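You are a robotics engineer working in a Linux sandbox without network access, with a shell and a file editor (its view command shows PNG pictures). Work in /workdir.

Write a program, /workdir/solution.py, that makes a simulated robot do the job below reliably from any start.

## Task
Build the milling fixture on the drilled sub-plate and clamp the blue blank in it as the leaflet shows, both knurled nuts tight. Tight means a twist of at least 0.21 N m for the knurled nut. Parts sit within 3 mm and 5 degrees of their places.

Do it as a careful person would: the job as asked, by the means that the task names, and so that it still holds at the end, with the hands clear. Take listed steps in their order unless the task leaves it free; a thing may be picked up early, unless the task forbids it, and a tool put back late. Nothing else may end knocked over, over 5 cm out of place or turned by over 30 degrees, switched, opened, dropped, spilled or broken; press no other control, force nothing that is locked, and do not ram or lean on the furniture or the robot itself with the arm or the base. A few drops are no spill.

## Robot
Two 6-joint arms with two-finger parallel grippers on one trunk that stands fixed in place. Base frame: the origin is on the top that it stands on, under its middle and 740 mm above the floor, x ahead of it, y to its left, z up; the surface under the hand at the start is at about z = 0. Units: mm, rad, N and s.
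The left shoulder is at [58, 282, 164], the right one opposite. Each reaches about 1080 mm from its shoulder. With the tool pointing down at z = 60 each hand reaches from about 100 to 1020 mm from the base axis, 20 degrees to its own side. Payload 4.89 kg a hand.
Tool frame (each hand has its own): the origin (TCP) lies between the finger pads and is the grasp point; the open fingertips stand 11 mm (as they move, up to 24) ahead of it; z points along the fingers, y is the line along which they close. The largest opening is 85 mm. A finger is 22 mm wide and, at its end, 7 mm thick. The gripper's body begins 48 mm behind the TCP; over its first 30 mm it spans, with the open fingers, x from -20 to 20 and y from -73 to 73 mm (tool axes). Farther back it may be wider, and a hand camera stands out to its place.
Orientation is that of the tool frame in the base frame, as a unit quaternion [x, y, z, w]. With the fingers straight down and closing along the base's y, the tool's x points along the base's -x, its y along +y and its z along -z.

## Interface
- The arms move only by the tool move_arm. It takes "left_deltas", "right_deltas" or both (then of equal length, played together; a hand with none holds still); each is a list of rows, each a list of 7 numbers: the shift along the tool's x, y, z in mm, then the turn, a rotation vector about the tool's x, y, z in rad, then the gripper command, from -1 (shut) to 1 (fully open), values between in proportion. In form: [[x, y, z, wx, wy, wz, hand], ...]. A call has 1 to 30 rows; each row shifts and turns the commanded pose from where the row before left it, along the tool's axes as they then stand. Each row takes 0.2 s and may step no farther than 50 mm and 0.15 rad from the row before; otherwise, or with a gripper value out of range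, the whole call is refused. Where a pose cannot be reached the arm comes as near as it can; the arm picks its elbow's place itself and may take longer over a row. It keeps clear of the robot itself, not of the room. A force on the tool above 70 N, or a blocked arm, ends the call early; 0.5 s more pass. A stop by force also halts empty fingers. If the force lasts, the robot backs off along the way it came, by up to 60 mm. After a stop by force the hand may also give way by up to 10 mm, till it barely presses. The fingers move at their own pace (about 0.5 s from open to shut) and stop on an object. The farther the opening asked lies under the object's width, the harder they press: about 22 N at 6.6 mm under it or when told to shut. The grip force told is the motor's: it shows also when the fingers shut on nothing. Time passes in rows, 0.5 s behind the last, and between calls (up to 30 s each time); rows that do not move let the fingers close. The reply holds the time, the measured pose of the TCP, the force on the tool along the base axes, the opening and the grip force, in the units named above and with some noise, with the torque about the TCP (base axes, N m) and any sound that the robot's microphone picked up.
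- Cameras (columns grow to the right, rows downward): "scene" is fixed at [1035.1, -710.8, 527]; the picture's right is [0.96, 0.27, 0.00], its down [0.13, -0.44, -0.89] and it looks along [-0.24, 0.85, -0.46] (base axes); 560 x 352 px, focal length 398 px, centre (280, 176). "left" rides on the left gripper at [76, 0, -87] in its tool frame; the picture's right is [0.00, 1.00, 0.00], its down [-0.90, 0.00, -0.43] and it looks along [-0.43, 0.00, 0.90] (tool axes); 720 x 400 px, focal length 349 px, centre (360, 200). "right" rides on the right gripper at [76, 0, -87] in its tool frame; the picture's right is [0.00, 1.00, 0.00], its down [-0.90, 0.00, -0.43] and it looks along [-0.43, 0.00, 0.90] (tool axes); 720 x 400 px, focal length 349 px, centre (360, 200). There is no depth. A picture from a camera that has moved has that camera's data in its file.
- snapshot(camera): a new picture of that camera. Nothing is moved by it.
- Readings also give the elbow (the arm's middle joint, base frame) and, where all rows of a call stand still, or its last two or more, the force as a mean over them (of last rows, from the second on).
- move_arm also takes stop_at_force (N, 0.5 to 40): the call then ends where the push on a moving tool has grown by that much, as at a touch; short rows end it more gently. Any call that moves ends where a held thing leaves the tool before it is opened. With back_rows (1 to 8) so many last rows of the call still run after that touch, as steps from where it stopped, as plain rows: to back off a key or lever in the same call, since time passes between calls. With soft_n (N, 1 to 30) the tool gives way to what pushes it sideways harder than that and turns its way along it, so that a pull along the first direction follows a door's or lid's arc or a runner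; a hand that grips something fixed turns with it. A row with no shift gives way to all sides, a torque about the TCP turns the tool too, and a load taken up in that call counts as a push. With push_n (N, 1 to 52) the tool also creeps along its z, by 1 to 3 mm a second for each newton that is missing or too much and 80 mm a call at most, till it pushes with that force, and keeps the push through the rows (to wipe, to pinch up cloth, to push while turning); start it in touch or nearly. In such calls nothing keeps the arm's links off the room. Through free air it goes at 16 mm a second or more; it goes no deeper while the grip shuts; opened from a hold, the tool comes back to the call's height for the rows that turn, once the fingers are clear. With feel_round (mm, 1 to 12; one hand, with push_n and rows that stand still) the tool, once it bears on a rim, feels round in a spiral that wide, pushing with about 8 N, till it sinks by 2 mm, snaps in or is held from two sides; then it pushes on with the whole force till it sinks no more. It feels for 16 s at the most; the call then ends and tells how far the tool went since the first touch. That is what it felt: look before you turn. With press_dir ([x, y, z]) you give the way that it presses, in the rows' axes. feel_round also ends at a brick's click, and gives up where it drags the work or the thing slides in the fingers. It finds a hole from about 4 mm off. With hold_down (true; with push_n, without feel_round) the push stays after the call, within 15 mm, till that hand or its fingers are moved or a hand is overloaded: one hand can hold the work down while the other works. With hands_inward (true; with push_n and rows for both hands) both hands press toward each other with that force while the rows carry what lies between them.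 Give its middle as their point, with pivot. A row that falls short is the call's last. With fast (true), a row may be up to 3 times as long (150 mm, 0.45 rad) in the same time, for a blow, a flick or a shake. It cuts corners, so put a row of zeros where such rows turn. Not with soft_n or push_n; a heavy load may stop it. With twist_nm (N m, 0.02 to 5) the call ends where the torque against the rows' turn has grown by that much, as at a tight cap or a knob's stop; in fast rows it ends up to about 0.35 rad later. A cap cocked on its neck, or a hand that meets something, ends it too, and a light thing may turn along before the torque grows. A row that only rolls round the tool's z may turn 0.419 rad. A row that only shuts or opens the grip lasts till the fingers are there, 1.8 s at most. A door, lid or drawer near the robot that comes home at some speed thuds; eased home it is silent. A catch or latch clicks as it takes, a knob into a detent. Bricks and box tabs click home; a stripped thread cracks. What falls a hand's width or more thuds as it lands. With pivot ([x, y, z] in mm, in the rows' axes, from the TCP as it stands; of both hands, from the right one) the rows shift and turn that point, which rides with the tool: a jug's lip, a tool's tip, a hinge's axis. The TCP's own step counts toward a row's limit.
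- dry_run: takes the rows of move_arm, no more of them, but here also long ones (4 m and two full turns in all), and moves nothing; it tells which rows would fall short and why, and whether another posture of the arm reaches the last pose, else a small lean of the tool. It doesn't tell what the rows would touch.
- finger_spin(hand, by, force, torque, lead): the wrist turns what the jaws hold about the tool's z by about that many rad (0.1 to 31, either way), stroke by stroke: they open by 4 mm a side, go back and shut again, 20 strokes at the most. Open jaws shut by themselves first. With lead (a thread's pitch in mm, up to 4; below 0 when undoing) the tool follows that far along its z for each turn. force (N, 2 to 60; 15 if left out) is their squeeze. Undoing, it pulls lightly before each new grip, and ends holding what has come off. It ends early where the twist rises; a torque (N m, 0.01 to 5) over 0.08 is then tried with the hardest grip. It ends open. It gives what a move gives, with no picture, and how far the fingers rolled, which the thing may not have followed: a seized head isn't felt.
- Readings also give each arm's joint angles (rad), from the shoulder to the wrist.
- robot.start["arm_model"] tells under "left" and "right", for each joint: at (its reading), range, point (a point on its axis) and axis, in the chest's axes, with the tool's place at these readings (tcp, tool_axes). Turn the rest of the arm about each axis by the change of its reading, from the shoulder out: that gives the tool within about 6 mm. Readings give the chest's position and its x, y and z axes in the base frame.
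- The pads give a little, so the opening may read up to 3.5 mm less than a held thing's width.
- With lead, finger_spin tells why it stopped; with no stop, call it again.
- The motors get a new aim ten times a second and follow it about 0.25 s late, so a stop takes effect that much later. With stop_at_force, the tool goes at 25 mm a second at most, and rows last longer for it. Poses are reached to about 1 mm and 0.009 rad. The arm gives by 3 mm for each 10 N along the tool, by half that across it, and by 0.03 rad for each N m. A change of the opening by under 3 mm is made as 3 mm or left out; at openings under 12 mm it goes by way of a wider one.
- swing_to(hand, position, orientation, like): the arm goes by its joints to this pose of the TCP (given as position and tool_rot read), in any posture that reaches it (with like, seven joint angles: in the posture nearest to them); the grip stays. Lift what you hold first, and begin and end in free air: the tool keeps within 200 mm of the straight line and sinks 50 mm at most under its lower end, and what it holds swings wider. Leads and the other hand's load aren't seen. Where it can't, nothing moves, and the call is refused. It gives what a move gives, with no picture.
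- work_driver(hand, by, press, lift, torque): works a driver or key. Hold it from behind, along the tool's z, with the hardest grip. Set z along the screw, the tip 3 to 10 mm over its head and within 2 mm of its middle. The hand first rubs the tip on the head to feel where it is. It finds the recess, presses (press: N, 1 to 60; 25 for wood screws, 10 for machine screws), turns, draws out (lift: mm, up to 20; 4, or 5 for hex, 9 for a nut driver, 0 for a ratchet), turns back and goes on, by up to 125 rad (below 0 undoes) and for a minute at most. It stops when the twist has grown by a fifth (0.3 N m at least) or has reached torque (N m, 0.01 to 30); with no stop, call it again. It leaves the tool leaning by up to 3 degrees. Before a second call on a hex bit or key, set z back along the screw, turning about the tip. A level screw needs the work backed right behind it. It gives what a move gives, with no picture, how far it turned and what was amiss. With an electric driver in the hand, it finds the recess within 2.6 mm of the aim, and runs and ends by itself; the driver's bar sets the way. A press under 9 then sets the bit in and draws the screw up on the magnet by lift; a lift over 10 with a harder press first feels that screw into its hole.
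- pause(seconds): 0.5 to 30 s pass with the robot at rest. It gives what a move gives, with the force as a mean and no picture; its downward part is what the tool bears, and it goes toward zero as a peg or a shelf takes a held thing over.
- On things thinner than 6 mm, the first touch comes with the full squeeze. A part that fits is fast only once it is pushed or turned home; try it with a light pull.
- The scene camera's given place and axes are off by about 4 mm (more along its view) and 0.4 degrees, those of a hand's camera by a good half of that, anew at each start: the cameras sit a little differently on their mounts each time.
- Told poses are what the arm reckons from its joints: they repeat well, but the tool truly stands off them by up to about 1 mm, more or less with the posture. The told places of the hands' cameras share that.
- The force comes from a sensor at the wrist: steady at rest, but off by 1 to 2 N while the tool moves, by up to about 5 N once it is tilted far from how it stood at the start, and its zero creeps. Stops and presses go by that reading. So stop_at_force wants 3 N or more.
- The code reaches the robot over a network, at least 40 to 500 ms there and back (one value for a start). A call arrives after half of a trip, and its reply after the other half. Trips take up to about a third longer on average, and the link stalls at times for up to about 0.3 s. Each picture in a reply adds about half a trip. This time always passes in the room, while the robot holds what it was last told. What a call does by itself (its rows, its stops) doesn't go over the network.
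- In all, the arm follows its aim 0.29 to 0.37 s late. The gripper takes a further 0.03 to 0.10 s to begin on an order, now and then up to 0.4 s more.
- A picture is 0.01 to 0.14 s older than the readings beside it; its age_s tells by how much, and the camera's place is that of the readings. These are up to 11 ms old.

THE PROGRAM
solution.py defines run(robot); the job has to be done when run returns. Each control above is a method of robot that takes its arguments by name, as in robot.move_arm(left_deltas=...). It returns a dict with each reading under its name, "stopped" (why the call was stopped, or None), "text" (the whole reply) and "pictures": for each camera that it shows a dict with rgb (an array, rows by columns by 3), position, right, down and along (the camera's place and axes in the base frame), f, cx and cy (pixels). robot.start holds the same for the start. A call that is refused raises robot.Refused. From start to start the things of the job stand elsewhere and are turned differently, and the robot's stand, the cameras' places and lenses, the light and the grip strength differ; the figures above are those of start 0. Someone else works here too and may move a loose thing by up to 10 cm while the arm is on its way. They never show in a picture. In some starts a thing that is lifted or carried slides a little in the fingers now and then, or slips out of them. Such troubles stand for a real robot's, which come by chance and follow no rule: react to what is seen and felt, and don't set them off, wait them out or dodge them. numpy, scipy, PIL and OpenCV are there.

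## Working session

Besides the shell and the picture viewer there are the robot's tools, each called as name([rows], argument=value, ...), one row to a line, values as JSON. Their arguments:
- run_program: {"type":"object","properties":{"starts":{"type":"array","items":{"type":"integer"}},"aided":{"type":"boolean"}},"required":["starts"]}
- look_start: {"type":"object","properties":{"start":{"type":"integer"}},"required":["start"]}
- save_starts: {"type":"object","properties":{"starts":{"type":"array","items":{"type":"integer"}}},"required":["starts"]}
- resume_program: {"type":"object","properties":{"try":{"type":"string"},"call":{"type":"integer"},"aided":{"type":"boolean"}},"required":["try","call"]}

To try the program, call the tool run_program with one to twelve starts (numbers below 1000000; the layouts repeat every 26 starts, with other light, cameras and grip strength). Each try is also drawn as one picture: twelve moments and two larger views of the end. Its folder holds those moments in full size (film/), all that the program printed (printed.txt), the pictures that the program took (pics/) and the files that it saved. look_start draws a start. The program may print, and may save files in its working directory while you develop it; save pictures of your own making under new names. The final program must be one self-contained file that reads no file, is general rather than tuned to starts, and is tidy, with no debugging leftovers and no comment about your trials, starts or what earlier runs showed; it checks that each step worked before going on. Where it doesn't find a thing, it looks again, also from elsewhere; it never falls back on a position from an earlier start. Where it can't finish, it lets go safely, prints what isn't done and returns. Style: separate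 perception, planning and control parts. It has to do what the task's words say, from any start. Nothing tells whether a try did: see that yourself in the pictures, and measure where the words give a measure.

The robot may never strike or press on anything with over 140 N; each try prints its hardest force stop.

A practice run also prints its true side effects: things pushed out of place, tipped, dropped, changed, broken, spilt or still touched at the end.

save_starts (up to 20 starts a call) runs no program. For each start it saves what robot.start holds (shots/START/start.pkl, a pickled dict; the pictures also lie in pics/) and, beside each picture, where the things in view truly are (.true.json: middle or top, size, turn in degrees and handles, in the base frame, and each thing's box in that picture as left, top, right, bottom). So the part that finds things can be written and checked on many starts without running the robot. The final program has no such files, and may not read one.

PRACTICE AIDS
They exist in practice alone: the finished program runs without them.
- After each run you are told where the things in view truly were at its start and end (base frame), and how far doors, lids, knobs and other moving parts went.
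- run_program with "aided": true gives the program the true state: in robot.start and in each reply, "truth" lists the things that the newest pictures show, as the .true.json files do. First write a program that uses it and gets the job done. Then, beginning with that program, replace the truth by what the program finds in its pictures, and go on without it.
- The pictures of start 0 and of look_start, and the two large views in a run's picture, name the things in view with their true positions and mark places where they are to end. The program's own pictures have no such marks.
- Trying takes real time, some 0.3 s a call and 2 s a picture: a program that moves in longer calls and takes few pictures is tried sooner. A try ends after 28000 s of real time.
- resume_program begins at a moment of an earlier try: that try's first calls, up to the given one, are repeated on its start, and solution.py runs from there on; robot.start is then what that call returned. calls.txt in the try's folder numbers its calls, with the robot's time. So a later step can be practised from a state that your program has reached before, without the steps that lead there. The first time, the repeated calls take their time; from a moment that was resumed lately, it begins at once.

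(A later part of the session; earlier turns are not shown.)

```bash
cd /workdir && cat src/c_planning.py src/d_control.py
```

```text
# ======================================================================================
# Planning
# ======================================================================================

ROLL_LIMIT = 2.85
NEEDED = np.array([5.0, 8.0, 0.7])       # least spare reach, arm clearance and hand clearance
WANTED = np.array([35.0, 30.0, 6.0])     # more than this brings no further benefit
STANDOFF = 55.0                          # the hand looks at a part from this far back
LEANS = deg([0, 7, -7, 14, -14, 21, -21, 28, -28, 35, -35])
FINGER_FLOOR = {"button": 1.6, "pin": 1.6, "post": 12.0, "blank": 4.0, "strap": 1.6, "washer": 1.4, "nut": 4.5}
ENTRY = {"button": SHANK, "pin": SHANK, "post": SHANK, "blank": 16.0, "strap": 30.0, "washer": 18.0, "nut": 10.0}


def tool_pose(position, yaw, lean=0.0):
    """The tool pointing down, turned by yaw and leaning about its closing axis, camera side low."""
    return pose(position, turn((0, 0, yaw)) @ turn((0, -lean, 0)) @ TOOL_DOWN)


def backed(tool, distance):
    return shifted(tool, -distance * tool[:3, 2])


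def raised(frame, height):
    return shifted(frame, height * UP)


def on_all(frames, points):
    """Points placed by each of several poses."""
    return np.einsum("nij,mj->nmi", frames[:, :3, :3], points) + frames[:, None, :3, 3]


class Reach:
    """Closed-form model of one arm with its elbow up, for reach and clearance."""

    def __init__(self, start, side):
        model = start["arm_model"][side]
        base, shoulder, _, elbow, wrist, knuckle, roll = np.array(model["point"]) + start["chest position"]
        axes = unit(np.array(model["axis"]))
        self.base, self.outward = base, np.sign(base[1])
        self.upper, self.fore = (np.linalg.norm(np.cross(link, axes[1])) for link in (elbow - shoulder, wrist - elbow))
        self.upper_offset, self.fore_offset, self.hand_offset = (
            abs((point - base) @ axes[1]) for point in (shoulder, elbow, knuckle))
        self.neck = abs((roll - knuckle) @ axes[5])
        self.hand = abs((np.add(model["tcp"], start["chest position"]) - knuckle) @ axes[6])

    def solve(self, tools):
        """Spare reach, the wrist's roll and spheres round the links, for each tool pose."""
        along = tools[:, :3, 2]
        head = tools[:, :3, 3] - self.hand * along - self.base
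        span = np.maximum(np.hypot(head[:, 0], head[:, 1]), self.hand_offset)
        heading = np.arctan2(head[:, 1], head[:, 0]) + self.outward * np.arcsin(self.hand_offset / span)
        ahead = np.stack([np.cos(heading), np.sin(heading), 0 * heading], 1)
        inward = self.outward * np.cross(ahead, UP)
        neck = self.outward * unit(np.cross(inward, along))
        wrist = head - self.neck * neck - self.hand_offset * inward
        length = np.linalg.norm(wrist, axis=1)
        cosine = (self.upper ** 2 + length ** 2 - self.fore ** 2) / (2 * self.upper * length)
        rise = np.arctan2(wrist[:, 2], (wrist * ahead).sum(1)) + np.arccos(np.clip(cosine, -1, 1))
        elbow = self.upper * (np.cos(rise)[:, None] * ahead + np.sin(rise)[:, None] * UP)
        roll = np.arctan2(-(tools[:, :3, 1] * neck).sum(1), -(tools[:, :3, 0] * neck).sum(1))
        spare = np.min([self.upper + self.fore - length, length - 230, 300 * (ROLL_LIMIT - abs(roll))], axis=0)
        links = [(share * elbow + self.upper_offset * inward, 50 if share < 0.75 else 77)
                 for share in (0.25, 0.33, 0.41, 0.49, 0.57, 0.65, 0.73, 0.8, 0.87, 0.94, 1.0)]
        links += [(elbow + offset * inward, 66) for offset in (20, 55, 90)]
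        links += [(elbow + share * (wrist - elbow) + self.fore_offset * inward, 62 - 14 * share)
                  for share in np.linspace(0, 1, 11)]
        links += [(wrist + offset * inward, 50) for offset in (-15, 50, 90, 130)]
        links += [(head - share * self.neck * neck, 48) for share in (0, 0.5, 1, 1.2)]
        centres = np.stack([centre for centre, _ in links], 1) + self.base
        return spare, roll, heading, centres, np.array([radius for _, radius in links], float)

    def margins(self, tools, gap, obstacles, load=None):
        """Spare reach, arm clearance and hand clearance (n x 3); load is a Body in the tool frame."""
        tools = np.asarray(tools)
        spare, _, _, centres, radii = self.solve(tools)
        result = np.stack([spare, 0 * spare - 1, 0 * spare - 1], 1)
        live = spare > -30
        hand = np.vstack([finger_spheres(gap), PALM_SPHERES])
        if load is not None:
            hand = np.vstack([hand, np.pad(apply(load.pose, load.shape.skin), ((0, 0), (0, 1)))])
        parts = ((centres[live], radii), (on_all(tools[live], hand[:, :3]), hand[:, 3]))
        for column, (points, radii) in enumerate(parts if live.any() else (), 1):
            low, high = points.min(1) - radii.max() - 40, points.max(1) + radii.max() + 40
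            clear = (points[..., 2] - radii).min(1)
            for body in obstacles:
                near = np.linalg.norm(np.clip(body.middle, low, high) - body.middle, axis=1) < body.shape.radius
                if near.any():
                    clear[near] = np.minimum(clear[near], body.distance(points[near], radii).min(1))
            result[live, column] = clear
        return result

    def merit(self, tools, gap, obstacles, lift=0.0):
        """How comfortably the hand works at each pose, coming and going; -inf where it cannot."""
        tools = np.asarray(tools)
        result = np.full(len(tools), -np.inf)
        live = np.flatnonzero(np.all(self.margins(tools, gap, obstacles) >= NEEDED, axis=1))
        if len(live):
            ways = [[way for share in (0.12, 0.35, 0.65, 1.0)
                     for way in (backed(tools[i], share * STANDOFF), raised(tools[i], max(6.0, share * lift)))]
                    for i in live]
            least = self.margins(np.concatenate(ways), gap, obstacles).reshape(len(live), -1, 3).min(1)
            comfort = np.sqrt(np.clip((least - NEEDED) / (WANTED - NEEDED), 0, 1)).sum(1)
            result[live] = np.where(np.all(least >= NEEDED, axis=1), comfort, -np.inf)
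        return result

    def coordinates(self, tool):
        """Position, lean vector and unwrapped yaw: straight lines in these keep the roll in range."""
        _, roll, heading, _, _ = self.solve(tool[None])
        lean = align(-UP, tool[:3, 2])
        yaw, guess = yaw_of(lean.T @ tool[:3, :3] @ TOOL_DOWN), heading[0] + roll[0]
        return np.array([*tool[:3, 3], *turn_vector(lean)[:2], guess + wrap(yaw - guess)])

    def line(self, start, goal, step=10.0, turn_step=0.05):
        """Evenly spaced poses after start, up to goal."""
        a, b = self.coordinates(start), self.coordinates(goal)
        count = int(max(np.linalg.norm(b[:3] - a[:3]) / step, np.linalg.norm(b[3:] - a[3:]) / turn_step)) + 1
        return [pose(c[:3], turn((c[3], c[4], 0)) @ turn((0, 0, c[5])) @ TOOL_DOWN)
                for c in np.linspace(a, b, count + 1)[1:]]

    def route(self, start, goal, gap, obstacles, load=None):
        """Waypoints of a short, clear way to the goal, or None."""
        needed = np.minimum((2.0, 8.0, 9.0), self.margins([start, goal], gap, obstacles, load).min(0) - 0.5)

        def clear(a, b):
            poses = self.line(a, b)
            return all(np.all(self.margins(some, gap, obstacles, load) >= needed) for some in (poses[::5], poses))

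        def exits(end):
            inward = unit((self.base - end[:3, 3]) * (1, 1, 0))
            spots = [shifted(end, height * UP + share * height * inward) for share in (0, 0.5, 1.2)
                     for height in (12, 25, 40, 60, 85, 120, 170, 230, 300) if end[2, 3] + height < 560]
            return [end] + [spot for spot in spots if clear(end, spot)]

        def length(stops):
            steps = np.diff([stop[:3, 3] for stop in stops], axis=0)
            return np.linalg.norm(steps, axis=1).sum()

        if clear(start, goal):
            return [goal]
        for first, last in sorted(itertools.product(exits(start), exits(goal)),
                                  key=lambda pair: length([start, *pair, goal])):
            if clear(first, last):
                return [stop for stop in (first, last) if stop is not start and stop is not goal] + [goal]
        return None


def grips(kind, lean):
    """Tool poses, in a part's own frame, that hold it with the pads flat on its sides."""
    depth = 7.0
    height = FINGER_FLOOR[kind] + depth * np.cos(lean) + 11 * abs(np.sin(lean))
    yaws = (0.0, np.pi) if kind in ("blank", "strap") else deg(np.arange(0, 360, 15))
    along = -6.0 if kind == "strap" else 0.0
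    return [backed(tool_pose((along, 0, height), yaw, lean), fingertip(WIDTHS[kind]) - depth) for yaw in yaws]


def opening(kind):
    return WIDTHS[kind] + (9.0 if kind in PEGS else 12.0)


@dataclass
class Transfer:
    """A hand's pose in the part's frame, and the part's pose at its goal."""
    grip: np.ndarray
    goal: np.ndarray
    merit: float


def plan_transfer(reach, kind, source, goal, obstacles, leans=LEANS):
    """The best grip that serves both where a part lies and where it is to go, or None."""
    best = None
    for lean in leans:
        bonus = -1.8 * abs(lean) - 3.0 * max(0.0, lean - 0.1) - 0.4 * (lean != 0)
        if best is not None and best.merit >= 6 + bonus:
            continue
        held = np.array(grips(kind, lean))
        picks = reach.merit(source @ held, opening(kind), obstacles, clearing_height(kind, source))
        if np.isinf(picks).all():
            continue
        places = reach.merit(goal @ held, opening(kind), obstacles, clearing_height(kind, goal))
        rolls = [reach.solve(end @ held)[1] for end in (source, goal)]
        merit = (picks - 0.1 * abs(rolls[0]))[:, None] + (places - 0.1 * abs(rolls[1])) + bonus
        if kind == "strap":
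            merit[~np.eye(len(held), dtype=bool)] = -np.inf
        i, j = np.unravel_index(merit.argmax(), merit.shape)
        if merit[i, j] > (best.merit if best else -np.inf):
            best = Transfer(held[i], goal @ held[j] @ inverse(held[i]), merit[i, j])
    return best


def clearing_height(kind, frame):
    """How far a part is raised straight up to come clear of where it rests."""
    return (ENTRY[kind] if frame[2, 3] > RACK_TOP / 2 else 0.0) + 12.0


PRESS_GAP = 70.0


def presses(lean):
    """Tool poses, in the blank's frame, that set both open fingertips on its top face."""
    corner = np.array([11.0 * np.sign(lean), 0, fingertip(PRESS_GAP)])
    return [tool_pose((0, 0, SHAPES["blank"].high[2]), yaw + skew, lean) @ pose(-corner)
            for yaw in (-np.pi / 2, np.pi / 2) for skew in deg([-24, -12, 0, 12, 24])]


def slides_freely(shape, start, end, obstacles, margin):
    """Whether a part can be slid over the table from one pose to the other."""
    shift, angle = end[:3, 3] - start[:3, 3], wrap(yaw_of(end) - yaw_of(start))
    frames = np.array([nudged(start, share * np.array([*shift, 0, 0, angle])) for share in np.linspace(0, 1, 12)])
    points = on_all(frames, shape.skin)
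    for body in obstacles:
        clear = body.distance(points).min(1)
        if clear.min() < min(margin, clear[0] - 0.5):
            return False
    return True


def plan_drag(reach, source, goal, obstacles):
    """How to slide the blank under two fingertips from source to goal, or None."""
    if not slides_freely(SHAPES["blank"], source, goal, obstacles, 7.0):
        return None
    leans = deg([0, 12, 22, 30, 36])
    held = np.concatenate([presses(lean) for lean in leans])
    merit = sum(reach.merit(end @ held, PRESS_GAP, obstacles) for end in (source, goal))
    merit -= np.repeat(leans, len(held) // len(leans)) + abs(held[:, 1, 1])
    return Transfer(held[merit.argmax()], goal, merit.max()) if np.isfinite(merit.max()) else None


def plan_staging(reach, kind, source, goal, obstacles, leans):
    """How to bring a part to a nearby spot on the table from which it can go to its goal, or None."""
    turns = deg([0, 15, -15, 30, -30, 45, -45]) if kind in ("blank", "strap") else [0.0]
    shifts = [s for s in grid(160, 16) if (s * (reach.base - source[:3, 3]))[:2].sum() >= 0 and s[0] <= 0]
    moves = sorted(((np.linalg.norm(shift) / 200 + 1.2 * abs(angle), (*shift, 0, 0, angle))
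                    for shift in shifts for angle in turns), key=lambda move: move[0])
    spots = np.array([nudged(source, np.array(move)) for _, move in moves])
    spare = np.max([reach.solve(spots @ grip)[0] for lean in leans for grip in grips(kind, lean)], axis=0)
    best, tried = None, 0
    for (cost, _), spot in itertools.compress(zip(moves, spots), spare > 22):
        if min(body.distance(apply(spot, SHAPES[kind].skin)).min() for body in obstacles) < 20:
            continue
        tried += 1
        if tried > 150:
            break
        onward = plan_transfer(reach, kind, spot, goal, obstacles, leans)
        if onward is None or (best is not None and onward.merit - cost <= best.merit):
            continue
        plan = (plan_drag(reach, source, spot, obstacles) if kind == "blank"
                else plan_transfer(reach, kind, source, spot, obstacles))
        if plan is not None:
            best = Transfer(plan.grip, plan.goal, onward.merit - cost)
    return best


STAND_GAP = 50.0


def plan_slide(reach, stand, goal, obstacles):
    """How to slide a leaflet stand to its goal by the middle of its top edge, or None."""
    down = unit(STAND_FOOT - STAND_TOP)
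    held = np.array([pose(STAND_TOP, np.stack([side, np.cross(down, side), down], 1))
                     for side in (np.array([0.0, 1, 0]), np.array([0.0, -1, 0]))])
    merit = sum(reach.merit(end @ held, STAND_GAP, obstacles + [Body("stand", end)]) for end in (stand.pose, goal))
    if np.isinf(merit.max()) or not slides_freely(stand.shape, stand.pose, goal, obstacles, 10.0):
        return None
    return Transfer(held[merit.argmax()], goal, merit.max())


def plan_views(reach, mount, start, point, distance, obstacles, yaws=deg(np.arange(-150, 151, 30))):
    """Tool poses that show a point well clear of the fingers, the handiest and steepest first."""
    ahead = apply(mount, unit(np.array([0, -0.14, 1])) * distance)
    options = [(yaw, lean) for yaw in yaws for lean in deg([-18, -9, 0, 10, 20, 30])]
    tools = np.array([tool_pose(point, yaw, lean) @ pose(-ahead) for yaw, lean in options])
    clear = np.all(reach.margins(tools, 85.0, obstacles) > (15, 15, 25), axis=1)
    yaw_now = reach.coordinates(start)[5]
    cost = np.array([0.3 * abs(yaw - yaw_now) + 0.2 * abs(yaw) + 2 * lean for yaw, lean in options])
    return list(tools[clear][np.argsort(cost[clear])])


# ======================================================================================
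# Control
# ======================================================================================

class Setback(Exception):
    """A step did not work out; it may be tried again after a new look."""


class Arm:
    """One arm with its gripper and hand camera."""

    def __init__(self, robot, side):
        self.robot, self.side = robot, side
        self.reach = Reach(robot.start, side)
        self.read(robot.start)
        self.command = 1.0
        self.load = None
        self.mount = inverse(self.tool) @ View(robot.start["pictures"][side]).told
        self.mount_error = np.eye(4)
        self.palette = None

    def read(self, reply):
        def own(name):
            return reply[f"{self.side}_{name}"]

        self.tool = pose(own("position"), Rotation.from_quat(own("tool_rot")).as_matrix())
        self.force, self.torque = np.array(own("force")), np.array(own("wrist_torque"))
        self.gap, self.joints = own("finger_gap"), own("joint angles")
        self.stopped, self.text = reply["stopped"], reply["text"]

    def look(self):
        view = View(self.robot.snapshot(camera=self.side)["pictures"][self.side], self.mount_error, gap=self.gap)
        view.tool = self.tool = view.told @ inverse(self.mount)
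        return view

    def play(self, poses, rest=2, **options):
        """Moves through the poses, one to a row, and rests. Returns whether it ran to its end."""
        steps = [inverse(a) @ b for a, b in zip([self.tool, *poses], poses)] + [np.eye(4)] * rest
        rows = [[*map(float, step[:3, 3]), *map(float, turn_vector(step[:3, :3])), self.command] for step in steps]
        for first in range(0, len(rows), 30):
            self.read(self.robot.move_arm(**{f"{self.side}_deltas": rows[first:first + 30]}, **options))
            if self.stopped:
                return False
        return True

    def go(self, goal, step=12.0, turn_step=0.07):
        if not self.play(self.reach.line(self.tool, goal, step, turn_step)):
            raise Setback(f"the {self.side} arm was stopped on its way: {self.stopped}")

    def settle(self, goal):
        """Goes a short way, and corrects what the joints' play leaves over."""
        for _ in range(3):
            self.go(goal)
            miss = inverse(goal) @ self.tool
            if np.linalg.norm(miss[:3, 3]) < 0.7 and np.linalg.norm(turn_vector(miss[:3, :3])) < 0.012:
                break

    def travel(self, goal, obstacles):
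        """Goes to a pose by a clear route, more gently when it carries something."""
        way = self.reach.route(self.tool, goal, self.gap, obstacles, self.load)
        if way is None:
            raise Setback(f"no clear way for the {self.side} arm")
        for stop in way:
            self.go(stop, *((24.0, 0.09) if self.load else (36.0, 0.13)))

    def probe(self, goal, force=5.0):
        """Creeps toward a pose until it touches something. Returns how far short it stayed."""
        self.play(self.reach.line(self.tool, goal, 2.5), rest=1, stop_at_force=force)
        return float(np.linalg.norm(goal[:3, 3] - self.tool[:3, 3]))

    def feel_down(self, force=10.0, width=4.0):
        """Presses the held part down, feeling round for the hole if it bears on a rim."""
        down = [float(v) for v in -self.tool[2, :3]]
        self.play([], rest=4, push_n=force, feel_round=width, press_dir=down)

    def open(self, gap):
        self.command, self.load = float(np.clip(gap / 42.5 - 1, -1, 1)), None
        self.play([], rest=1)
        self.play([], rest=2)

    def shut(self):
        self.command = -1.0
        self.play([], rest=1)
        self.play([], rest=2)

    def holds(self, width):
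        return width - 3.6 < self.gap < width + 2.0

    def roll(self, angle, **options):
        """Turns the tool about its own axis. Returns whether it got all the way."""
        count = int(abs(angle) / 0.14) + 1
        return self.play([self.tool @ flat_pose(0, 0, 0, a) for a in np.linspace(0, angle, count + 1)[1:]], **options)

    def spin(self, **options):
        self.read(self.robot.finger_spin(hand=self.side, **options))
        self.command, self.load = float(self.gap / 42.5 - 1), None

    def unfold(self):
        """Rises clear of the table, and changes to the posture that the planner knows if need be."""
        self.play([raised(self.tool, h) for h in np.linspace(0, max(0.0, 450 - self.tool[2, 3]), 12)[1:]])
        above_base = self.reach.base + (140, 180 * self.reach.outward, 436)
        for position in (above_base, above_base + (0, 0, 80), above_base + (100, 60 * self.reach.outward, 0)):
            if abs(self.joints[0]) < np.pi / 2 and self.joints[5] > 0:
                return
            try:
                self.read(self.robot.swing_to(hand=self.side, position=position.tolist(), orientation=[0, 1, 0, 0],
                                              like=[0, 0, 0, 1.5, 1.5, np.pi / 2, 0]))
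            except self.robot.Refused:
                continue
```

```bash
cd /workdir && cat src/e_job.py; cat dev/debug.py dev/lib.py dev/x_drop.py dev/t14.py dev/lg
```

```text
# ======================================================================================
# The job
# ======================================================================================

NUT_TORQUE, NUT_PITCH = 0.32, 1.25
ASIDE = -95.0      # a stand with its middle at this y is out of the left arm's way
TABLE_SPOTS = [(850, 110), (900, 340), (700, 340), (970, 80), (850, 480), (700, 100), (650, 500)]
STAND_SPOTS = [(540, 90), (230, 110)]

# The leaflet's steps: each part with its place in the plate's frame, the far places first.
STEPS = ([("button", pose((*at, PLATE_TOP))) for at in BUTTON_HOLES]
         + [("pin", pose((*at, PLATE_TOP))) for at in PIN_HOLES]
         + [("post", pose((*at, PLATE_TOP))) for at in POST_HOLES]
         + [("blank", pose((0, 0, 36)))]
         + [("strap", flat_pose(*at, 60, np.pi * (at[0] > 0)) @ pose((-STRAP_STUD_HOLE, 0, 0))) for at in STUDS[::-1]]
         + [("washer", pose((*at, 72))) for at in STUDS[::-1]]
         + [("nut", pose((*at, 80))) for at in STUDS[::-1]])


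class Job:
    def __init__(self, robot):
        self.left, self.right = Arm(robot, "left"), Arm(robot, "right")
        self.plate = self.rack = None
        self.stands = {}        # each leaflet stand, with the pose it was found in
        self.pegs = []          # pegs that stand in a hole other than their own
        self.loose = []         # parts that lie on the table
        self.placed = []
        self.steps = list(STEPS)

    def bodies(self, without=None):
        known = [self.plate, self.rack, *self.stands, *self.pegs, *self.loose, *self.placed]
        return [body for body in known if body is not None and body is not without]

    # ---- looking round

    def park(self, arm):
        home = tool_pose(arm.reach.base + (490, 30 * arm.reach.outward, 286), 0.0)
        if np.linalg.norm(home[:3, 3] - arm.tool[:3, 3]) > 10:
            arm.travel(home, self.bodies())

    def use(self, arm):
        self.park(self.right if arm is self.left else self.left)

    def view_of(self, arm, point, distance, choice=0, **options):
        """A picture of a point from the handiest pose, or from a later choice; None if out of reach."""
        tools = plan_views(arm.reach, arm.mount, arm.tool, point, distance, self.bodies(), **options)
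        if not tools:
            return None
        self.use(arm)
        if arm.load is None and arm.gap < 80:
            arm.open(85)
        arm.travel(tools[min(choice, len(tools) - 1)], self.bodies())
        arm.play([], rest=1)
        return arm.look()

    def survey(self):
        for arm in (self.left, self.right):
            arm.unfold()
        for spot, distance in itertools.product(TABLE_SPOTS, (620, 560)):
            view = self.view_of(self.left, (*spot, 0), distance)
            frame = view and find_plate(view)
            if frame is not None:
                self.plate = Body("plate", frame)
                break
        else:
            raise Setback("the sub-plate was not found")
        sightings = [self.survey_stand(spot) for spot in STAND_SPOTS]
        self.calibrate(self.left)
        for stand, view in filter(None, sightings):
            view.camera = view.told @ self.left.mount_error
            self.stands[stand] = stand.pose = refit_stand(view, stand.pose)[0]
        self.survey_loose()
        self.calibrate(self.right)
        self.survey_rack()

    def survey_stand(self, spot):
        for choice, aside in enumerate((0, 0, 90, -90)):
            view = self.view_of(self.left, (spot[0], spot[1] + aside, 130), 500, 2 * choice)
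            stand = view and find_stand(view, self.bodies())
            if stand:
                self.stands[stand] = stand.pose
                return stand, view
        return None

    def calibrate(self, arm):
        toward = unit((self.plate.middle - arm.reach.base) * (1, 1, 0))
        heading = np.arctan2(toward[1], toward[0])
        views = [self.view_of(arm, self.plate.middle - 45 * toward, distance, yaws=[heading + deg(yaw)])
                 for distance, yaw in ((360, 0), (260, 0), (260, 70), (260, -70))]
        views = [view for view in views if view]
        arm.mount_error, frame, quality = calibrate(views, self.plate.pose, list(self.stands))
        if quality < GOOD_FIT:
            raise Setback(f"the {arm.side} camera could not be matched to the sub-plate")
        self.plate.pose = frame
        arm.palette = Palette.around(views[0], frame)

    def survey_rack(self):
        for choice, spot in enumerate(((840, -190), (840, -190), (750, -300), (900, -350))):
            view = self.view_of(self.right, (*spot, 0), 380, choice)
            self.rack = view and find_rack(view, self.right.palette)
            if self.rack:
                break
        else:
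            raise Setback("the rack was not found")
        counts = {kind: sum(step[0] == kind for step in self.steps) for kind in PEGS}
        for choice in range(3):
            view = self.view_of(self.right, self.rack.middle, 260, choice)
            self.pegs = find_pegs(view, self.rack, counts)
            if len(self.pegs) == sum(counts.values()):
                return

    def survey_loose(self):
        """Looks over the table until every loose part that is still needed has been seen."""
        wanted = sorted(kind for kind, _ in self.steps if kind not in PEGS)
        fixed, found = [body for body in self.bodies() if body not in self.loose], []
        for spot in TABLE_SPOTS:
            view = self.view_of(self.left, (*spot, 0), 400)
            found += find_loose(view, self.left.palette, fixed) if view else []
            distinct = []
            for _, body in sorted(found, key=lambda item: -item[0]):
                if all(apart(body.pose, other.pose) > 18 for other in distinct):
                    distinct.append(body)
            if sorted(body.kind for body in distinct) == wanted:
                break
        self.loose = distinct

    def sight(self, arm, part, expected, span=6.0):
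        """Where the hand's camera now sees a part that should be at this pose; raises if it does not."""
        yaw_span = deg(4) if part.kind in ("blank", "strap") else 0.0
        frame, quality = locate(arm.look(), part.kind, expected, self.bodies(part), span, yaw_span)
        if quality < 0.35:
            raise Setback(f"the {part.kind} is not where it should be")
        return frame

    # ---- the leaflet stands

    def slide(self, stand, goal):
        """Slides a leaflet stand by its top edge, taking just its weight."""
        arm = self.left
        self.use(arm)
        plan = plan_slide(arm.reach, stand, goal, self.bodies(stand))
        if plan is None:
            raise Setback("a leaflet stand cannot be slid")
        grasp = stand.pose @ plan.grip
        arm.travel(backed(grasp, STANDOFF), self.bodies())
        arm.open(STAND_GAP)
        arm.settle(backed(grasp, STANDOFF))
        if arm.probe(grasp, 4.0) < 5:
            arm.shut()
        if arm.holds(3.0) and arm.gap > 1.0:
            arm.go(raised(arm.tool, 2.0))
            arm.go(raised(goal @ plan.grip, 2.0), 10.0, 0.02)
            arm.go(raised(arm.tool, -2.0))
            stand.pose = goal
        arm.open(STAND_GAP)
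        arm.go(backed(arm.tool, STANDOFF))
        view = self.view_of(arm, stand.middle, 500)
        frame, quality = refit_stand(view, stand.pose)
        stand.pose = frame if quality > GOOD_FIT else stand.pose

    def with_room(self, planner, part):
        """The planner's result for the left arm, after sliding aside as few stands as that takes."""
        aside = {stand: shifted(home, (0, ASIDE - home[1, 3], 0)) for stand, home in self.stands.items()}
        in_place = [stand for stand in aside if apart(stand.pose, aside[stand]) > 30]
        for count in range(len(in_place) + 1):
            for group in itertools.combinations(in_place[::-1], count):
                plan = planner([Body("stand", aside[b]) if b in group else b for b in self.bodies(part)])
                if plan is not None:
                    for stand in group:
                        self.slide(stand, aside[stand])
                    return planner(self.bodies(part)) if group else plan
        return None

    def restore_stands(self):
        for stand, home in self.stands.items():
            for _ in range(3):
                if apart(stand.pose, home) > 20 or abs(wrap(yaw_of(stand.pose) - yaw_of(home))) > deg(10):
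                    self.slide(stand, home)

    # ---- handling the parts

    def reach_for(self, arm, part, grip, gap):
        """Comes up to a part, looks at it afresh and returns the hand's pose on it."""
        self.use(arm)
        arm.travel(backed(part.pose @ grip, STANDOFF), self.bodies())
        arm.open(gap)
        part.pose = self.sight(arm, part, part.pose)
        grasp = part.pose @ grip
        if np.any(arm.reach.margins([grasp], gap, self.bodies(part)) < (1.0, 3.0, 0.0)):
            raise Setback(f"the {part.kind} needs another grip")
        arm.settle(backed(grasp, 30.0))
        return grasp

    def pick(self, arm, part, grip):
        grasp = self.reach_for(arm, part, grip, opening(part.kind))
        if arm.probe(grasp, 6.0) > 3:
            raise Setback(f"the fingers met something on their way to the {part.kind}")
        arm.settle(grasp)
        arm.shut()
        if not arm.holds(WIDTHS[part.kind]):
            raise Setback(f"the fingers missed the {part.kind}")
        offset = (inverse(arm.tool) @ grasp)[:3, 3] * (1, 0, 1)
        arm.load = Body(part.kind, shifted(inverse(grip), offset))
        for group in (self.pegs, self.loose):
            if part in group:
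                group.remove(part)
        arm.go(raised(arm.tool, clearing_height(part.kind, part.pose)), 5.0)

    def line_up(self, arm, goal, height):
        """Brings the held part over its goal by sight. Returns the hand's pose with the part home."""
        arm.travel(raised(goal @ inverse(arm.load.pose), height + 12), self.bodies())
        if not arm.holds(WIDTHS[arm.load.kind]):
            raise Setback(f"the {arm.load.kind} has slipped out of the fingers")
        arm.play([], rest=1)
        view = arm.look()
        arm.load.pose, quality = find_held(view, arm.load)
        if goal[2, 3] >= PLATE_TOP - 1:
            blockers = self.bodies(self.plate) + [Body(arm.load.kind, view.tool @ arm.load.pose)]
            seen, quality = refine([view], self.plate.shape, self.plate.pose, blockers, (1.5, 1.5, 0.7, 0, 0, 0.003))
            if quality > 0.35:
                goal = seen @ inverse(self.plate.pose) @ goal
        home = goal @ inverse(arm.load.pose)
        arm.settle(raised(home, height + 7))
        return home

    def put(self, arm, goal):
        """Sets the held part down at its goal, lets go and checks that it is there."""
        kind = arm.load.kind
        depth = clearing_height(kind, goal) - 12.0
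        for _ in range(3):
            home = self.line_up(arm, goal, depth)
            arm.probe(raised(home, -3.0))
            if depth and arm.tool[2, 3] - home[2, 3] > 6.5:
                arm.feel_down()
            if depth and 1.5 < arm.tool[2, 3] - home[2, 3] < 7.5:
                arm.probe(raised(arm.tool, -10.0), 10.0)
            if arm.tool[2, 3] - home[2, 3] < 7.5:
                break
            arm.go(raised(arm.tool, home[2, 3] + depth + 12 - arm.tool[2, 3]), 5.0)
        else:
            raise Setback(f"the {kind} does not go home")
        arm.open(opening(kind))
        arm.go(backed(arm.tool, STANDOFF), 8.0)
        part = Body(kind, goal)
        part.pose = self.sight(arm, part, goal, 3.0)
        return part

    def drag(self, arm, part, plan):
        touch = self.reach_for(arm, part, plan.grip, PRESS_GAP)
        arm.settle(raised(touch, 6.0))
        arm.probe(raised(touch, -6.0), 4.0)
        if abs(arm.tool[2, 3] - touch[2, 3]) > 4.5:
            raise Setback("the fingers did not land on the blank")
        end = plan.goal @ inverse(part.pose) @ arm.tool
        arm.go(raised(arm.tool, -3.5))
        arm.go(end, 4.0, 0.025)
        arm.go(raised(arm.tool, 10.0))
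        arm.go(backed(arm.tool, STANDOFF))
        part.pose = plan.goal
        part.pose = self.sight(arm, part, plan.goal, 14.0)

    def screw_on(self, arm, goal):
        """Starts the held nut on its stud, runs it down and tightens it."""
        home = self.line_up(arm, goal, ENTRY["nut"])
        arm.probe(raised(home, 2.0), 4.0)
        arm.feel_down(6.0, 3.0)
        arm.roll(min(4.5, ROLL_LIMIT + arm.reach.solve(arm.tool[None])[1][0]), push_n=5.0)
        for _ in range(4):
            arm.spin(by=19.0, force=15.0, torque=NUT_TORQUE, lead=NUT_PITCH)
            if arm.stopped or "why" in arm.text:
                break
        arm.shut()
        arm.roll(0.5, twist_nm=0.25)
        arm.open(opening("nut"))
        arm.go(backed(arm.tool, STANDOFF), 8.0)
        part = Body("nut", goal)
        part.pose = self.sight(arm, part, goal, 3.0)
        return part

    # ---- the leaflet's steps

    def advance_peg(self, kind, goal):
        """Takes a peg to its hole, or to a nearer one from which the left hand can take it on."""
        peg = min((body for body in self.pegs if body.kind == kind), key=lambda body: apart(body.pose, goal))
        for arm in (self.right, self.left):
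            plan = plan_transfer(arm.reach, kind, peg.pose, goal, self.bodies(peg))
            if plan is not None:
                self.pick(arm, peg, plan.grip)
                return self.put(arm, plan.goal)
        for hole in (self.plate.pose @ place for later, place in self.steps[1:] if later == kind):
            plan = plan_transfer(self.right.reach, kind, peg.pose, hole, self.bodies(peg))
            if plan is not None and apart(hole, peg.pose) > 5:
                self.pick(self.right, peg, plan.grip)
                self.pegs.append(self.put(self.right, plan.goal))
                return None
        raise Setback(f"no hand can take the {kind} to its hole")

    def advance_loose(self, kind, goal):
        """Takes a loose part to its place, or first to a spot from which that can be done."""
        arm, leans = self.left, [0.0] if kind == "nut" else LEANS
        part = min((body for body in self.loose if body.kind == kind), key=lambda body: apart(body.pose, goal))
        plan = self.with_room(lambda obstacles: plan_transfer(arm.reach, kind, part.pose, goal, obstacles, leans), part)
        if plan is not None:
            self.pick(arm, part, plan.grip)
            return self.screw_on(arm, plan.goal) if kind == "nut" else self.put(arm, plan.goal)
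        plan = self.with_room(lambda obstacles: plan_staging(arm.reach, kind, part.pose, goal, obstacles, leans), part)
        if plan is None:
            raise Setback(f"the {kind} is out of reach")
        if kind == "blank":
            self.drag(arm, part, plan)
        else:
            self.pick(arm, part, plan.grip)
            self.loose.append(self.put(arm, plan.goal))
        return None

    def build(self):
        while self.steps:
            kind, place = self.steps[0]
            advance = self.advance_peg if kind in PEGS else self.advance_loose
            part = advance(kind, self.plate.pose @ place)
            if part is not None:
                self.placed.append(part)
                self.steps.pop(0)


def run(robot):
    job = Job(robot)
    try:
        job.survey()
        job.build()
    except Setback as trouble:
        print("Not done:", trouble)
        return
    job.restore_stands()
    job.park(job.left)


# ---- DEV ONLY
import pickle as _pickle, time as _time, traceback as _tb, functools as _ft
np.set_printoptions(precision=1, suppress=True, linewidth=200)
_LOG = open('log.txt', 'w'); _S = dict(n=0, t=0, call=0, truth={}, job=None)
def _log(*a): print(f"[{_S['call']} {_S['t']:.0f}]", *a, file=_LOG, flush=True)
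def _fmt(v):
    if isinstance(v, np.ndarray) and v.shape == (4, 4):
        return f"{v[:3,3]}y{np.degrees(yaw_of(v)):.1f}t{np.degrees(np.arccos(min(1,abs(v[2,2])))):.1f}"
    if isinstance(v, Body): return v.kind + _fmt(v.pose)
    if isinstance(v, Transfer): return f"T(m{v.merit:.1f} grip{_fmt(v.grip)} goal{_fmt(v.goal)})"
    if isinstance(v, Arm): return v.side
    if isinstance(v, View): return f"v{getattr(v,'n','')}"
    if isinstance(v, (float, np.floating)): return f"{v:.2f}"
    if isinstance(v, (list, tuple)): return '(' + ' '.join(map(_fmt, v)) + ')' if len(v) < 10 else '(..)'
    if isinstance(v, (Job, Reach, Shape, Palette)) or callable(v): return ''
    return str(v)
class _Robot:
    def __init__(s, r): s.r = r; s.start = r.start; s.Refused = r.Refused
    def __getattr__(s, name):
        def call(**kw):
            o = getattr(s.r, name)(**kw); _S['call'] += 1; _S['t'] = o.get('t', _S['t']); _S['last'] = o
            extra = [l for l in o['text'].split('\n') if l and not l.startswith(('left_', 'right_', 't:', 'chest', 'hardest')) and 'joints allow' not in l]
            opts = {k: v for k, v in kw.items() if 'deltas' not in k and k != 'press_dir'}
            if name != 'snapshot':
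                side = kw.get('hand') or ('left' if 'left_deltas' in kw else 'right')
                if extra or opts: _log('     ', name, opts, o[side + '_position'], 'f', o[side + '_force'], 'tq', o[side + '_wrist_torque'], 'gap', o[side + '_finger_gap'], *[e[:150] for e in extra])
                arm = _S['job'] and getattr(_S['job'], side)
                if arm and arm.load and o.get('truth'):
                    T = pose(o[side + '_position'], Rotation.from_quat(o[side + '_tool_rot']).as_matrix())
                    c = [x for x in o['truth'] if arm.load.kind in x['name']]
                    if c:
                        x = min(c, key=lambda x: np.linalg.norm(np.array(x['centre']) - T[:3, 3])); r = apply(inverse(T), x['centre'])
                        if _S.get('held') is arm.load and np.linalg.norm(r - _S['rel']) > 2.0: _log('SLID', arm.load.kind, 'tool', r - _S['rel'], 'base', T[:3, :3] @ (r - _S['rel']), 'tilt', x['tilt'], 'at', x['centre'])
                        _S['held'], _S['rel'] = arm.load, r
            return o
        return call
def _truth(kind, near):
    t = _S['last'].get('truth')
    if not t: return ''
    c = [x for x in t if {'strap': 'strap', 'stand': 'leaflet'}.get(kind, kind) in x['name']]
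    if not c: return 'TRUTH none'
    x = min(c, key=lambda x: np.linalg.norm(np.array(x['centre']) - near))
    return f"TRUTH {x['centre']} y{x['yaw']} t{x['tilt']} z{x['foot_top_z']}"
def _wrap(owner, name, before=False, args=True):
    f = owner[name] if isinstance(owner, dict) else getattr(owner, name)
    @_ft.wraps(f)
    def g(*a, **k):
        if before: _log('>', name, *map(_fmt, a))
        t = _time.process_time()
        try: r = f(*a, **k)
        except Setback as e: _log('!!', name, e); raise
        t = _time.process_time() - t
        if not before:
            tail = ''
            if name == 'locate': tail = _truth(a[1], r[0][:3, 3])
            if name == 'find_held': tail = 'world ' + _fmt(a[0].tool @ r[0]) + _truth(a[1].kind, a[0].tool[:3, 3])
            if name != 'locate' or sys._getframe(1).f_code.co_name in ('sight', 'search'):
                _log('  ', name, *(map(_fmt, a) if args else ()), '=>', _fmt(r), tail, f'{t:.1f}s' if t > 1 else '')
        return r
    if isinstance(owner, dict): owner[name] = g
    else: setattr(owner, name, g)
import sys
_look = Arm.look
def _look2(s):
    v = _look(s); _S['n'] += 1; v.n = _S['n']; o = _S['last']
    _pickle.dump(dict(pictures=o['pictures'], truth=o.get('truth'), err=s.mount_error, gap=s.gap, tool=v.tool, palette=s.palette and (s.palette.table, s.palette.metal),
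                      load=s.load and (s.load.kind, s.load.pose), bodies=[(b.kind, b.pose) for b in _S['job'].bodies()]), open(f'v{v.n}.pkl', 'wb'))
    return v
Arm.look = _look2
for _n in ('locate', 'find_held', 'find_stand', 'refit_stand', 'find_plate', 'find_rack', 'find_pegs', 'find_loose', 'calibrate', 'plan_staging', 'plan_slide'):
    if _n in globals() and _n != 'refit_stand': _wrap(globals(), _n, args=_n in ('locate', 'find_held', 'find_stand'))
for _n in ('pick', 'put', 'drag', 'slide', 'screw_on', 'recover', 'survey_loose'):
    if hasattr(Job, _n): _wrap(Job, _n, before=True)
_wrap(Job, 'line_up')
_init = Job.__init__
def _init2(s, r): _init(s, r); _S['job'] = s
Job.__init__ = _init2
_run = run
def run(robot):
    try: _run(_Robot(robot))
    except Exception: _log(_tb.format_exc()); print(_tb.format_exc()[-600:])
    _log('END cpu', round(_time.process_time()))
import glob,pickle,json,sys,time
for _f in sorted(glob.glob('/workdir/src/*.py')): exec(compile(open(_f).read(),_f,'exec'))
np.set_printoptions(precision=2,suppress=True,linewidth=200)
MOUNT=pose((76,0,-87),Rotation.from_matrix(np.array([[0,1,0],[-.9026,0,-.4305],[-.4305,0,.9026]]).T).as_matrix())
def getview(path,err=np.eye(4),gap=85.0):
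    if path.endswith('.pkl'):
        o=pickle.load(open(path,'rb')); pic=list(o['pictures'].values())[0]
    else:
        pic=json.load(open(path[:-4]+'.json')); pic['rgb']=cv2.imread(path)[...,::-1].copy(); o={}
    v=View(pic,err,None,gap); v.tool=v.told@inverse(MOUNT); v.raw=pic['rgb']; v.truth=o.get('truth'); return v
def overlay(view,items,blockers=(),zoom=4,half=60,centre=None,gamma=0.8):
    c=view.project(apply(items[0][1],SHAPES[items[0][0]].middle)) if centre is None else np.array(centre)
    hw,hh=(half,half) if np.isscalar(half) else half
    M=np.array([[zoom,0,(hw-c[0])*zoom],[0,zoom,(hh-c[1])*zoom]],float)
    im=cv2.warpAffine(((view.raw/255.)**gamma*255).astype(np.uint8),M,(int(2*hw*zoom),int(2*hh*zoom)),flags=cv2.INTER_CUBIC)
    for k,fr in items:
        e=view.visible_edges(SHAPES[k],fr,blockers)
        for p in view.project(apply(fr,e[:,:3]))*zoom+M[:,2]: cv2.circle(im,(round(p[0]),round(p[1])),1 if zoom>=2 else 0,(255,0,255),-1)
    return im
def sheet(ims,cols,path='/workdir/pics/m.png'):
    h=max(i.shape[0] for i in ims); w=max(i.shape[1] for i in ims); rows=-(-len(ims)//cols)
    W=np.zeros((rows*h,cols*w,3),np.uint8)
    for k,i in enumerate(ims): W[(k//cols)*h:(k//cols)*h+i.shape[0],(k%cols)*w:(k%cols)*w+i.shape[1]]=i
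    cv2.imwrite(path,W[...,::-1])
KIND={'heel post':'post','locating pin':'pin','rest button':'button','milling blank':'blank','strap clamp':'strap','thick washer':'washer','knurled nut':'nut','leaflet':'stand'}
def truth_bodies(things):
    out=[]
    for t in things:
        k=KIND.get(t['name'])
        if not k: continue
        x,y,z=t['centre']; yaw=deg(t['yaw'])
        if k in PEGS: f=flat_pose(x,y,t['foot_top_z'][0]+SHANK)
        elif k=='stand': f=flat_pose(x,y,0,yaw-np.pi/2)
        elif k=='strap': f=flat_pose(x,y,t['foot_top_z'][0],yaw+np.pi)
        else: f=flat_pose(x,y,t['foot_top_z'][0],yaw)
        out.append(Body(k,f))
    return out
def layout(n):
    things=[]
    for f in sorted(glob.glob(f'/workdir/shots/{n%26}/pics/*.true.json')):
        for t in json.load(open(f))['things']:
            if not any(t['centre']==u['centre'] for u in things): things.append(t)
    b=truth_bodies(things)
    if sum(x.kind=='stand' for x in b)<2: b.append(Body('stand',flat_pose(214,110,0,np.pi)))
    return [Body('plate',flat_pose(835,110,0,np.pi/2)),Body('rack',flat_pose(840,-190,0,np.pi/2))]+b
def rv(run,n):
    o=pickle.load(open(glob.glob(f'/workdir/runs/{run}*/v{n}.pkl')[0],'rb')); pic=list(o['pictures'].values())[0]
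    v=View(pic,o['err'],o['tool'],o['gap']); v.raw=pic['rgb']; v.truth=o['truth']; v.bodies=[Body(*b[:2]) for b in o['bodies']]
    v.palette=o['palette'] and Palette(*o['palette']); v.load=o['load'] and Body(*o['load']); return v
def full(v,extra=(),zoom=1):
    return overlay(v,[(b.kind,b.pose) for b in list(v.bodies)+list(extra)],zoom=zoom,half=(360,200),centre=(360,200),gamma=1)

def _exp(robot):
    job = Job(robot); job.survey()
    rng = np.random.default_rng(int(abs(robot.start['left_position'][0]) * 10))
    def shoot(arm, kind, at):
        for yaws, d in ((deg([0, 30, -30]), 300), (deg([90, -90, 60, -60]), 260)):
            for a in (arm, job.left if arm is job.right else job.right):
                try: v = job.view_of(a, at, d, yaws=yaws)
                except Setback: v = None
                if v: _log('SHOT', kind, v.n, at.round(), [(x['centre'], x['yaw'], x['tilt'], x['foot_top_z']) for x in _S['last']['truth'] if kind in x['name']]); break
    def drop(arm, part, plan):
        job.pick(arm, part, plan.grip)
        goal = raised(plan.goal @ inverse(arm.load.pose), clearing_height(part.kind, plan.goal))
        way = arm.reach.route(arm.tool, goal, arm.gap, job.bodies(), arm.load)
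        poses = [p for a, b in zip([arm.tool] + way, way) for p in arm.reach.line(a, b, 24, 0.09)]
        n = int(len(poses) * rng.uniform(0.1, 0.95)) + 1
        steps = [inverse(a) @ b for a, b in zip([arm.tool, *poses], poses)][:n + 2]
        rows = [[*map(float, s[:3, 3]), *map(float, turn_vector(s[:3, :3])), -1 if i < n else float((WIDTHS[part.kind] + 8) / 42.5 - 1)] for i, s in enumerate(steps)]
        for f in range(0, len(rows), 30): arm.read(robot.move_arm(**{arm.side + '_deltas': rows[f:f + 30]}))
        arm.open(WIDTHS[part.kind] + 8); arm.go(raised(arm.tool, 30))
        at = poses[min(n, len(poses)) - 1][:3, 3]; _log('DROP', part.kind, at)
        shoot(arm, part.kind, at * (1, 1, 0))
    if MODE(robot):
        for kind, place in STEPS[:7]:
            peg = min((b for b in job.pegs if b.kind == kind), key=lambda b: -b.pose[1, 3])
            for place in [p for k, p in STEPS if k == kind][::-1]:
                plan = plan_transfer(job.right.reach, kind, peg.pose, job.plate.pose @ place, job.bodies(peg))
                if plan: break
            try: drop(job.right, peg, plan)
            except Setback as e: job.right.open(40); job.right.go(raised(job.right.tool, 40))
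    else:
        job.steps = job.steps[:8]; job.build(); job.steps = STEPS[8:]
        for s in job.stands:
            if s.pose[1, 3] > -60: job.slide(s, shifted(s.pose, (0, ASIDE - s.pose[1, 3], 0)))
        for kind, place in job.steps[::-1]:
            part = [b for b in job.loose if b.kind == kind][0]
            plan = plan_transfer(job.left.reach, kind, part.pose, job.plate.pose @ place, job.bodies(part))
            try: plan and drop(job.left, part, plan)
            except Setback as e: job.left.open(40); job.left.go(raised(job.left.tool, 40))
MODE = lambda robot: robot.start['left_position'][0] > 540
_run = _exp
exec(open('/workdir/dev/lib.py').read())
ims=[]
NAME={v:k for k,v in KIND.items()}
for r in sys.argv[1:]:
    L=[l.split() for l in open(f'/workdir/runs/021_start{r}/log.txt') if 'SHOT' in l]
    vs=[rv(f'021_start{r}',int(l[4])) for l in L]
    for v in vs[-4:]:
        t=time.time(); pts=find_strays(v,v.palette,v.bodies); 
        im=v.raw.copy(); m=accounted_for(v,v.bodies); im[m]=(im[m]*0.6+(0,0,100)).clip(0,255)
        for k,p in enumerate(pts):
            u=v.project(p); cv2.circle(im,tuple(map(int,u)),4,(255,0,255),-1); cv2.putText(im,str(k),tuple(map(int,u+6)),0,0.5,(255,255,0),1)
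        ims.append(im); print(r,round(time.time()-t,2),[p.round().tolist() for p in pts])
sheet(ims[::2]+ims[1::4][:0],2)
#!/bin/bash
# lg run-dir-glob [sed range]
sed -n "${2:-1,\$}p" /workdir/runs/$1/log.txt | sed 's/; the commanded pose.*//; s/stopped in row/STOP/; s/the force on the tool changed by as much as was asked//; s/(right hand)://; s/(left hand)://; s/move_arm//; s/the [a-z]* tool went since the first touch/went/; s/t0\.0//g; s/(\.\.) [0-9.]* [0-9.]*//; s/   */ /g; s/prior None//; s/stop_at_force/saf/; s/\[ */[/g; s/it sank and bears again, or is held from two sides/sank/' | cut -c1-${W:-210}
```

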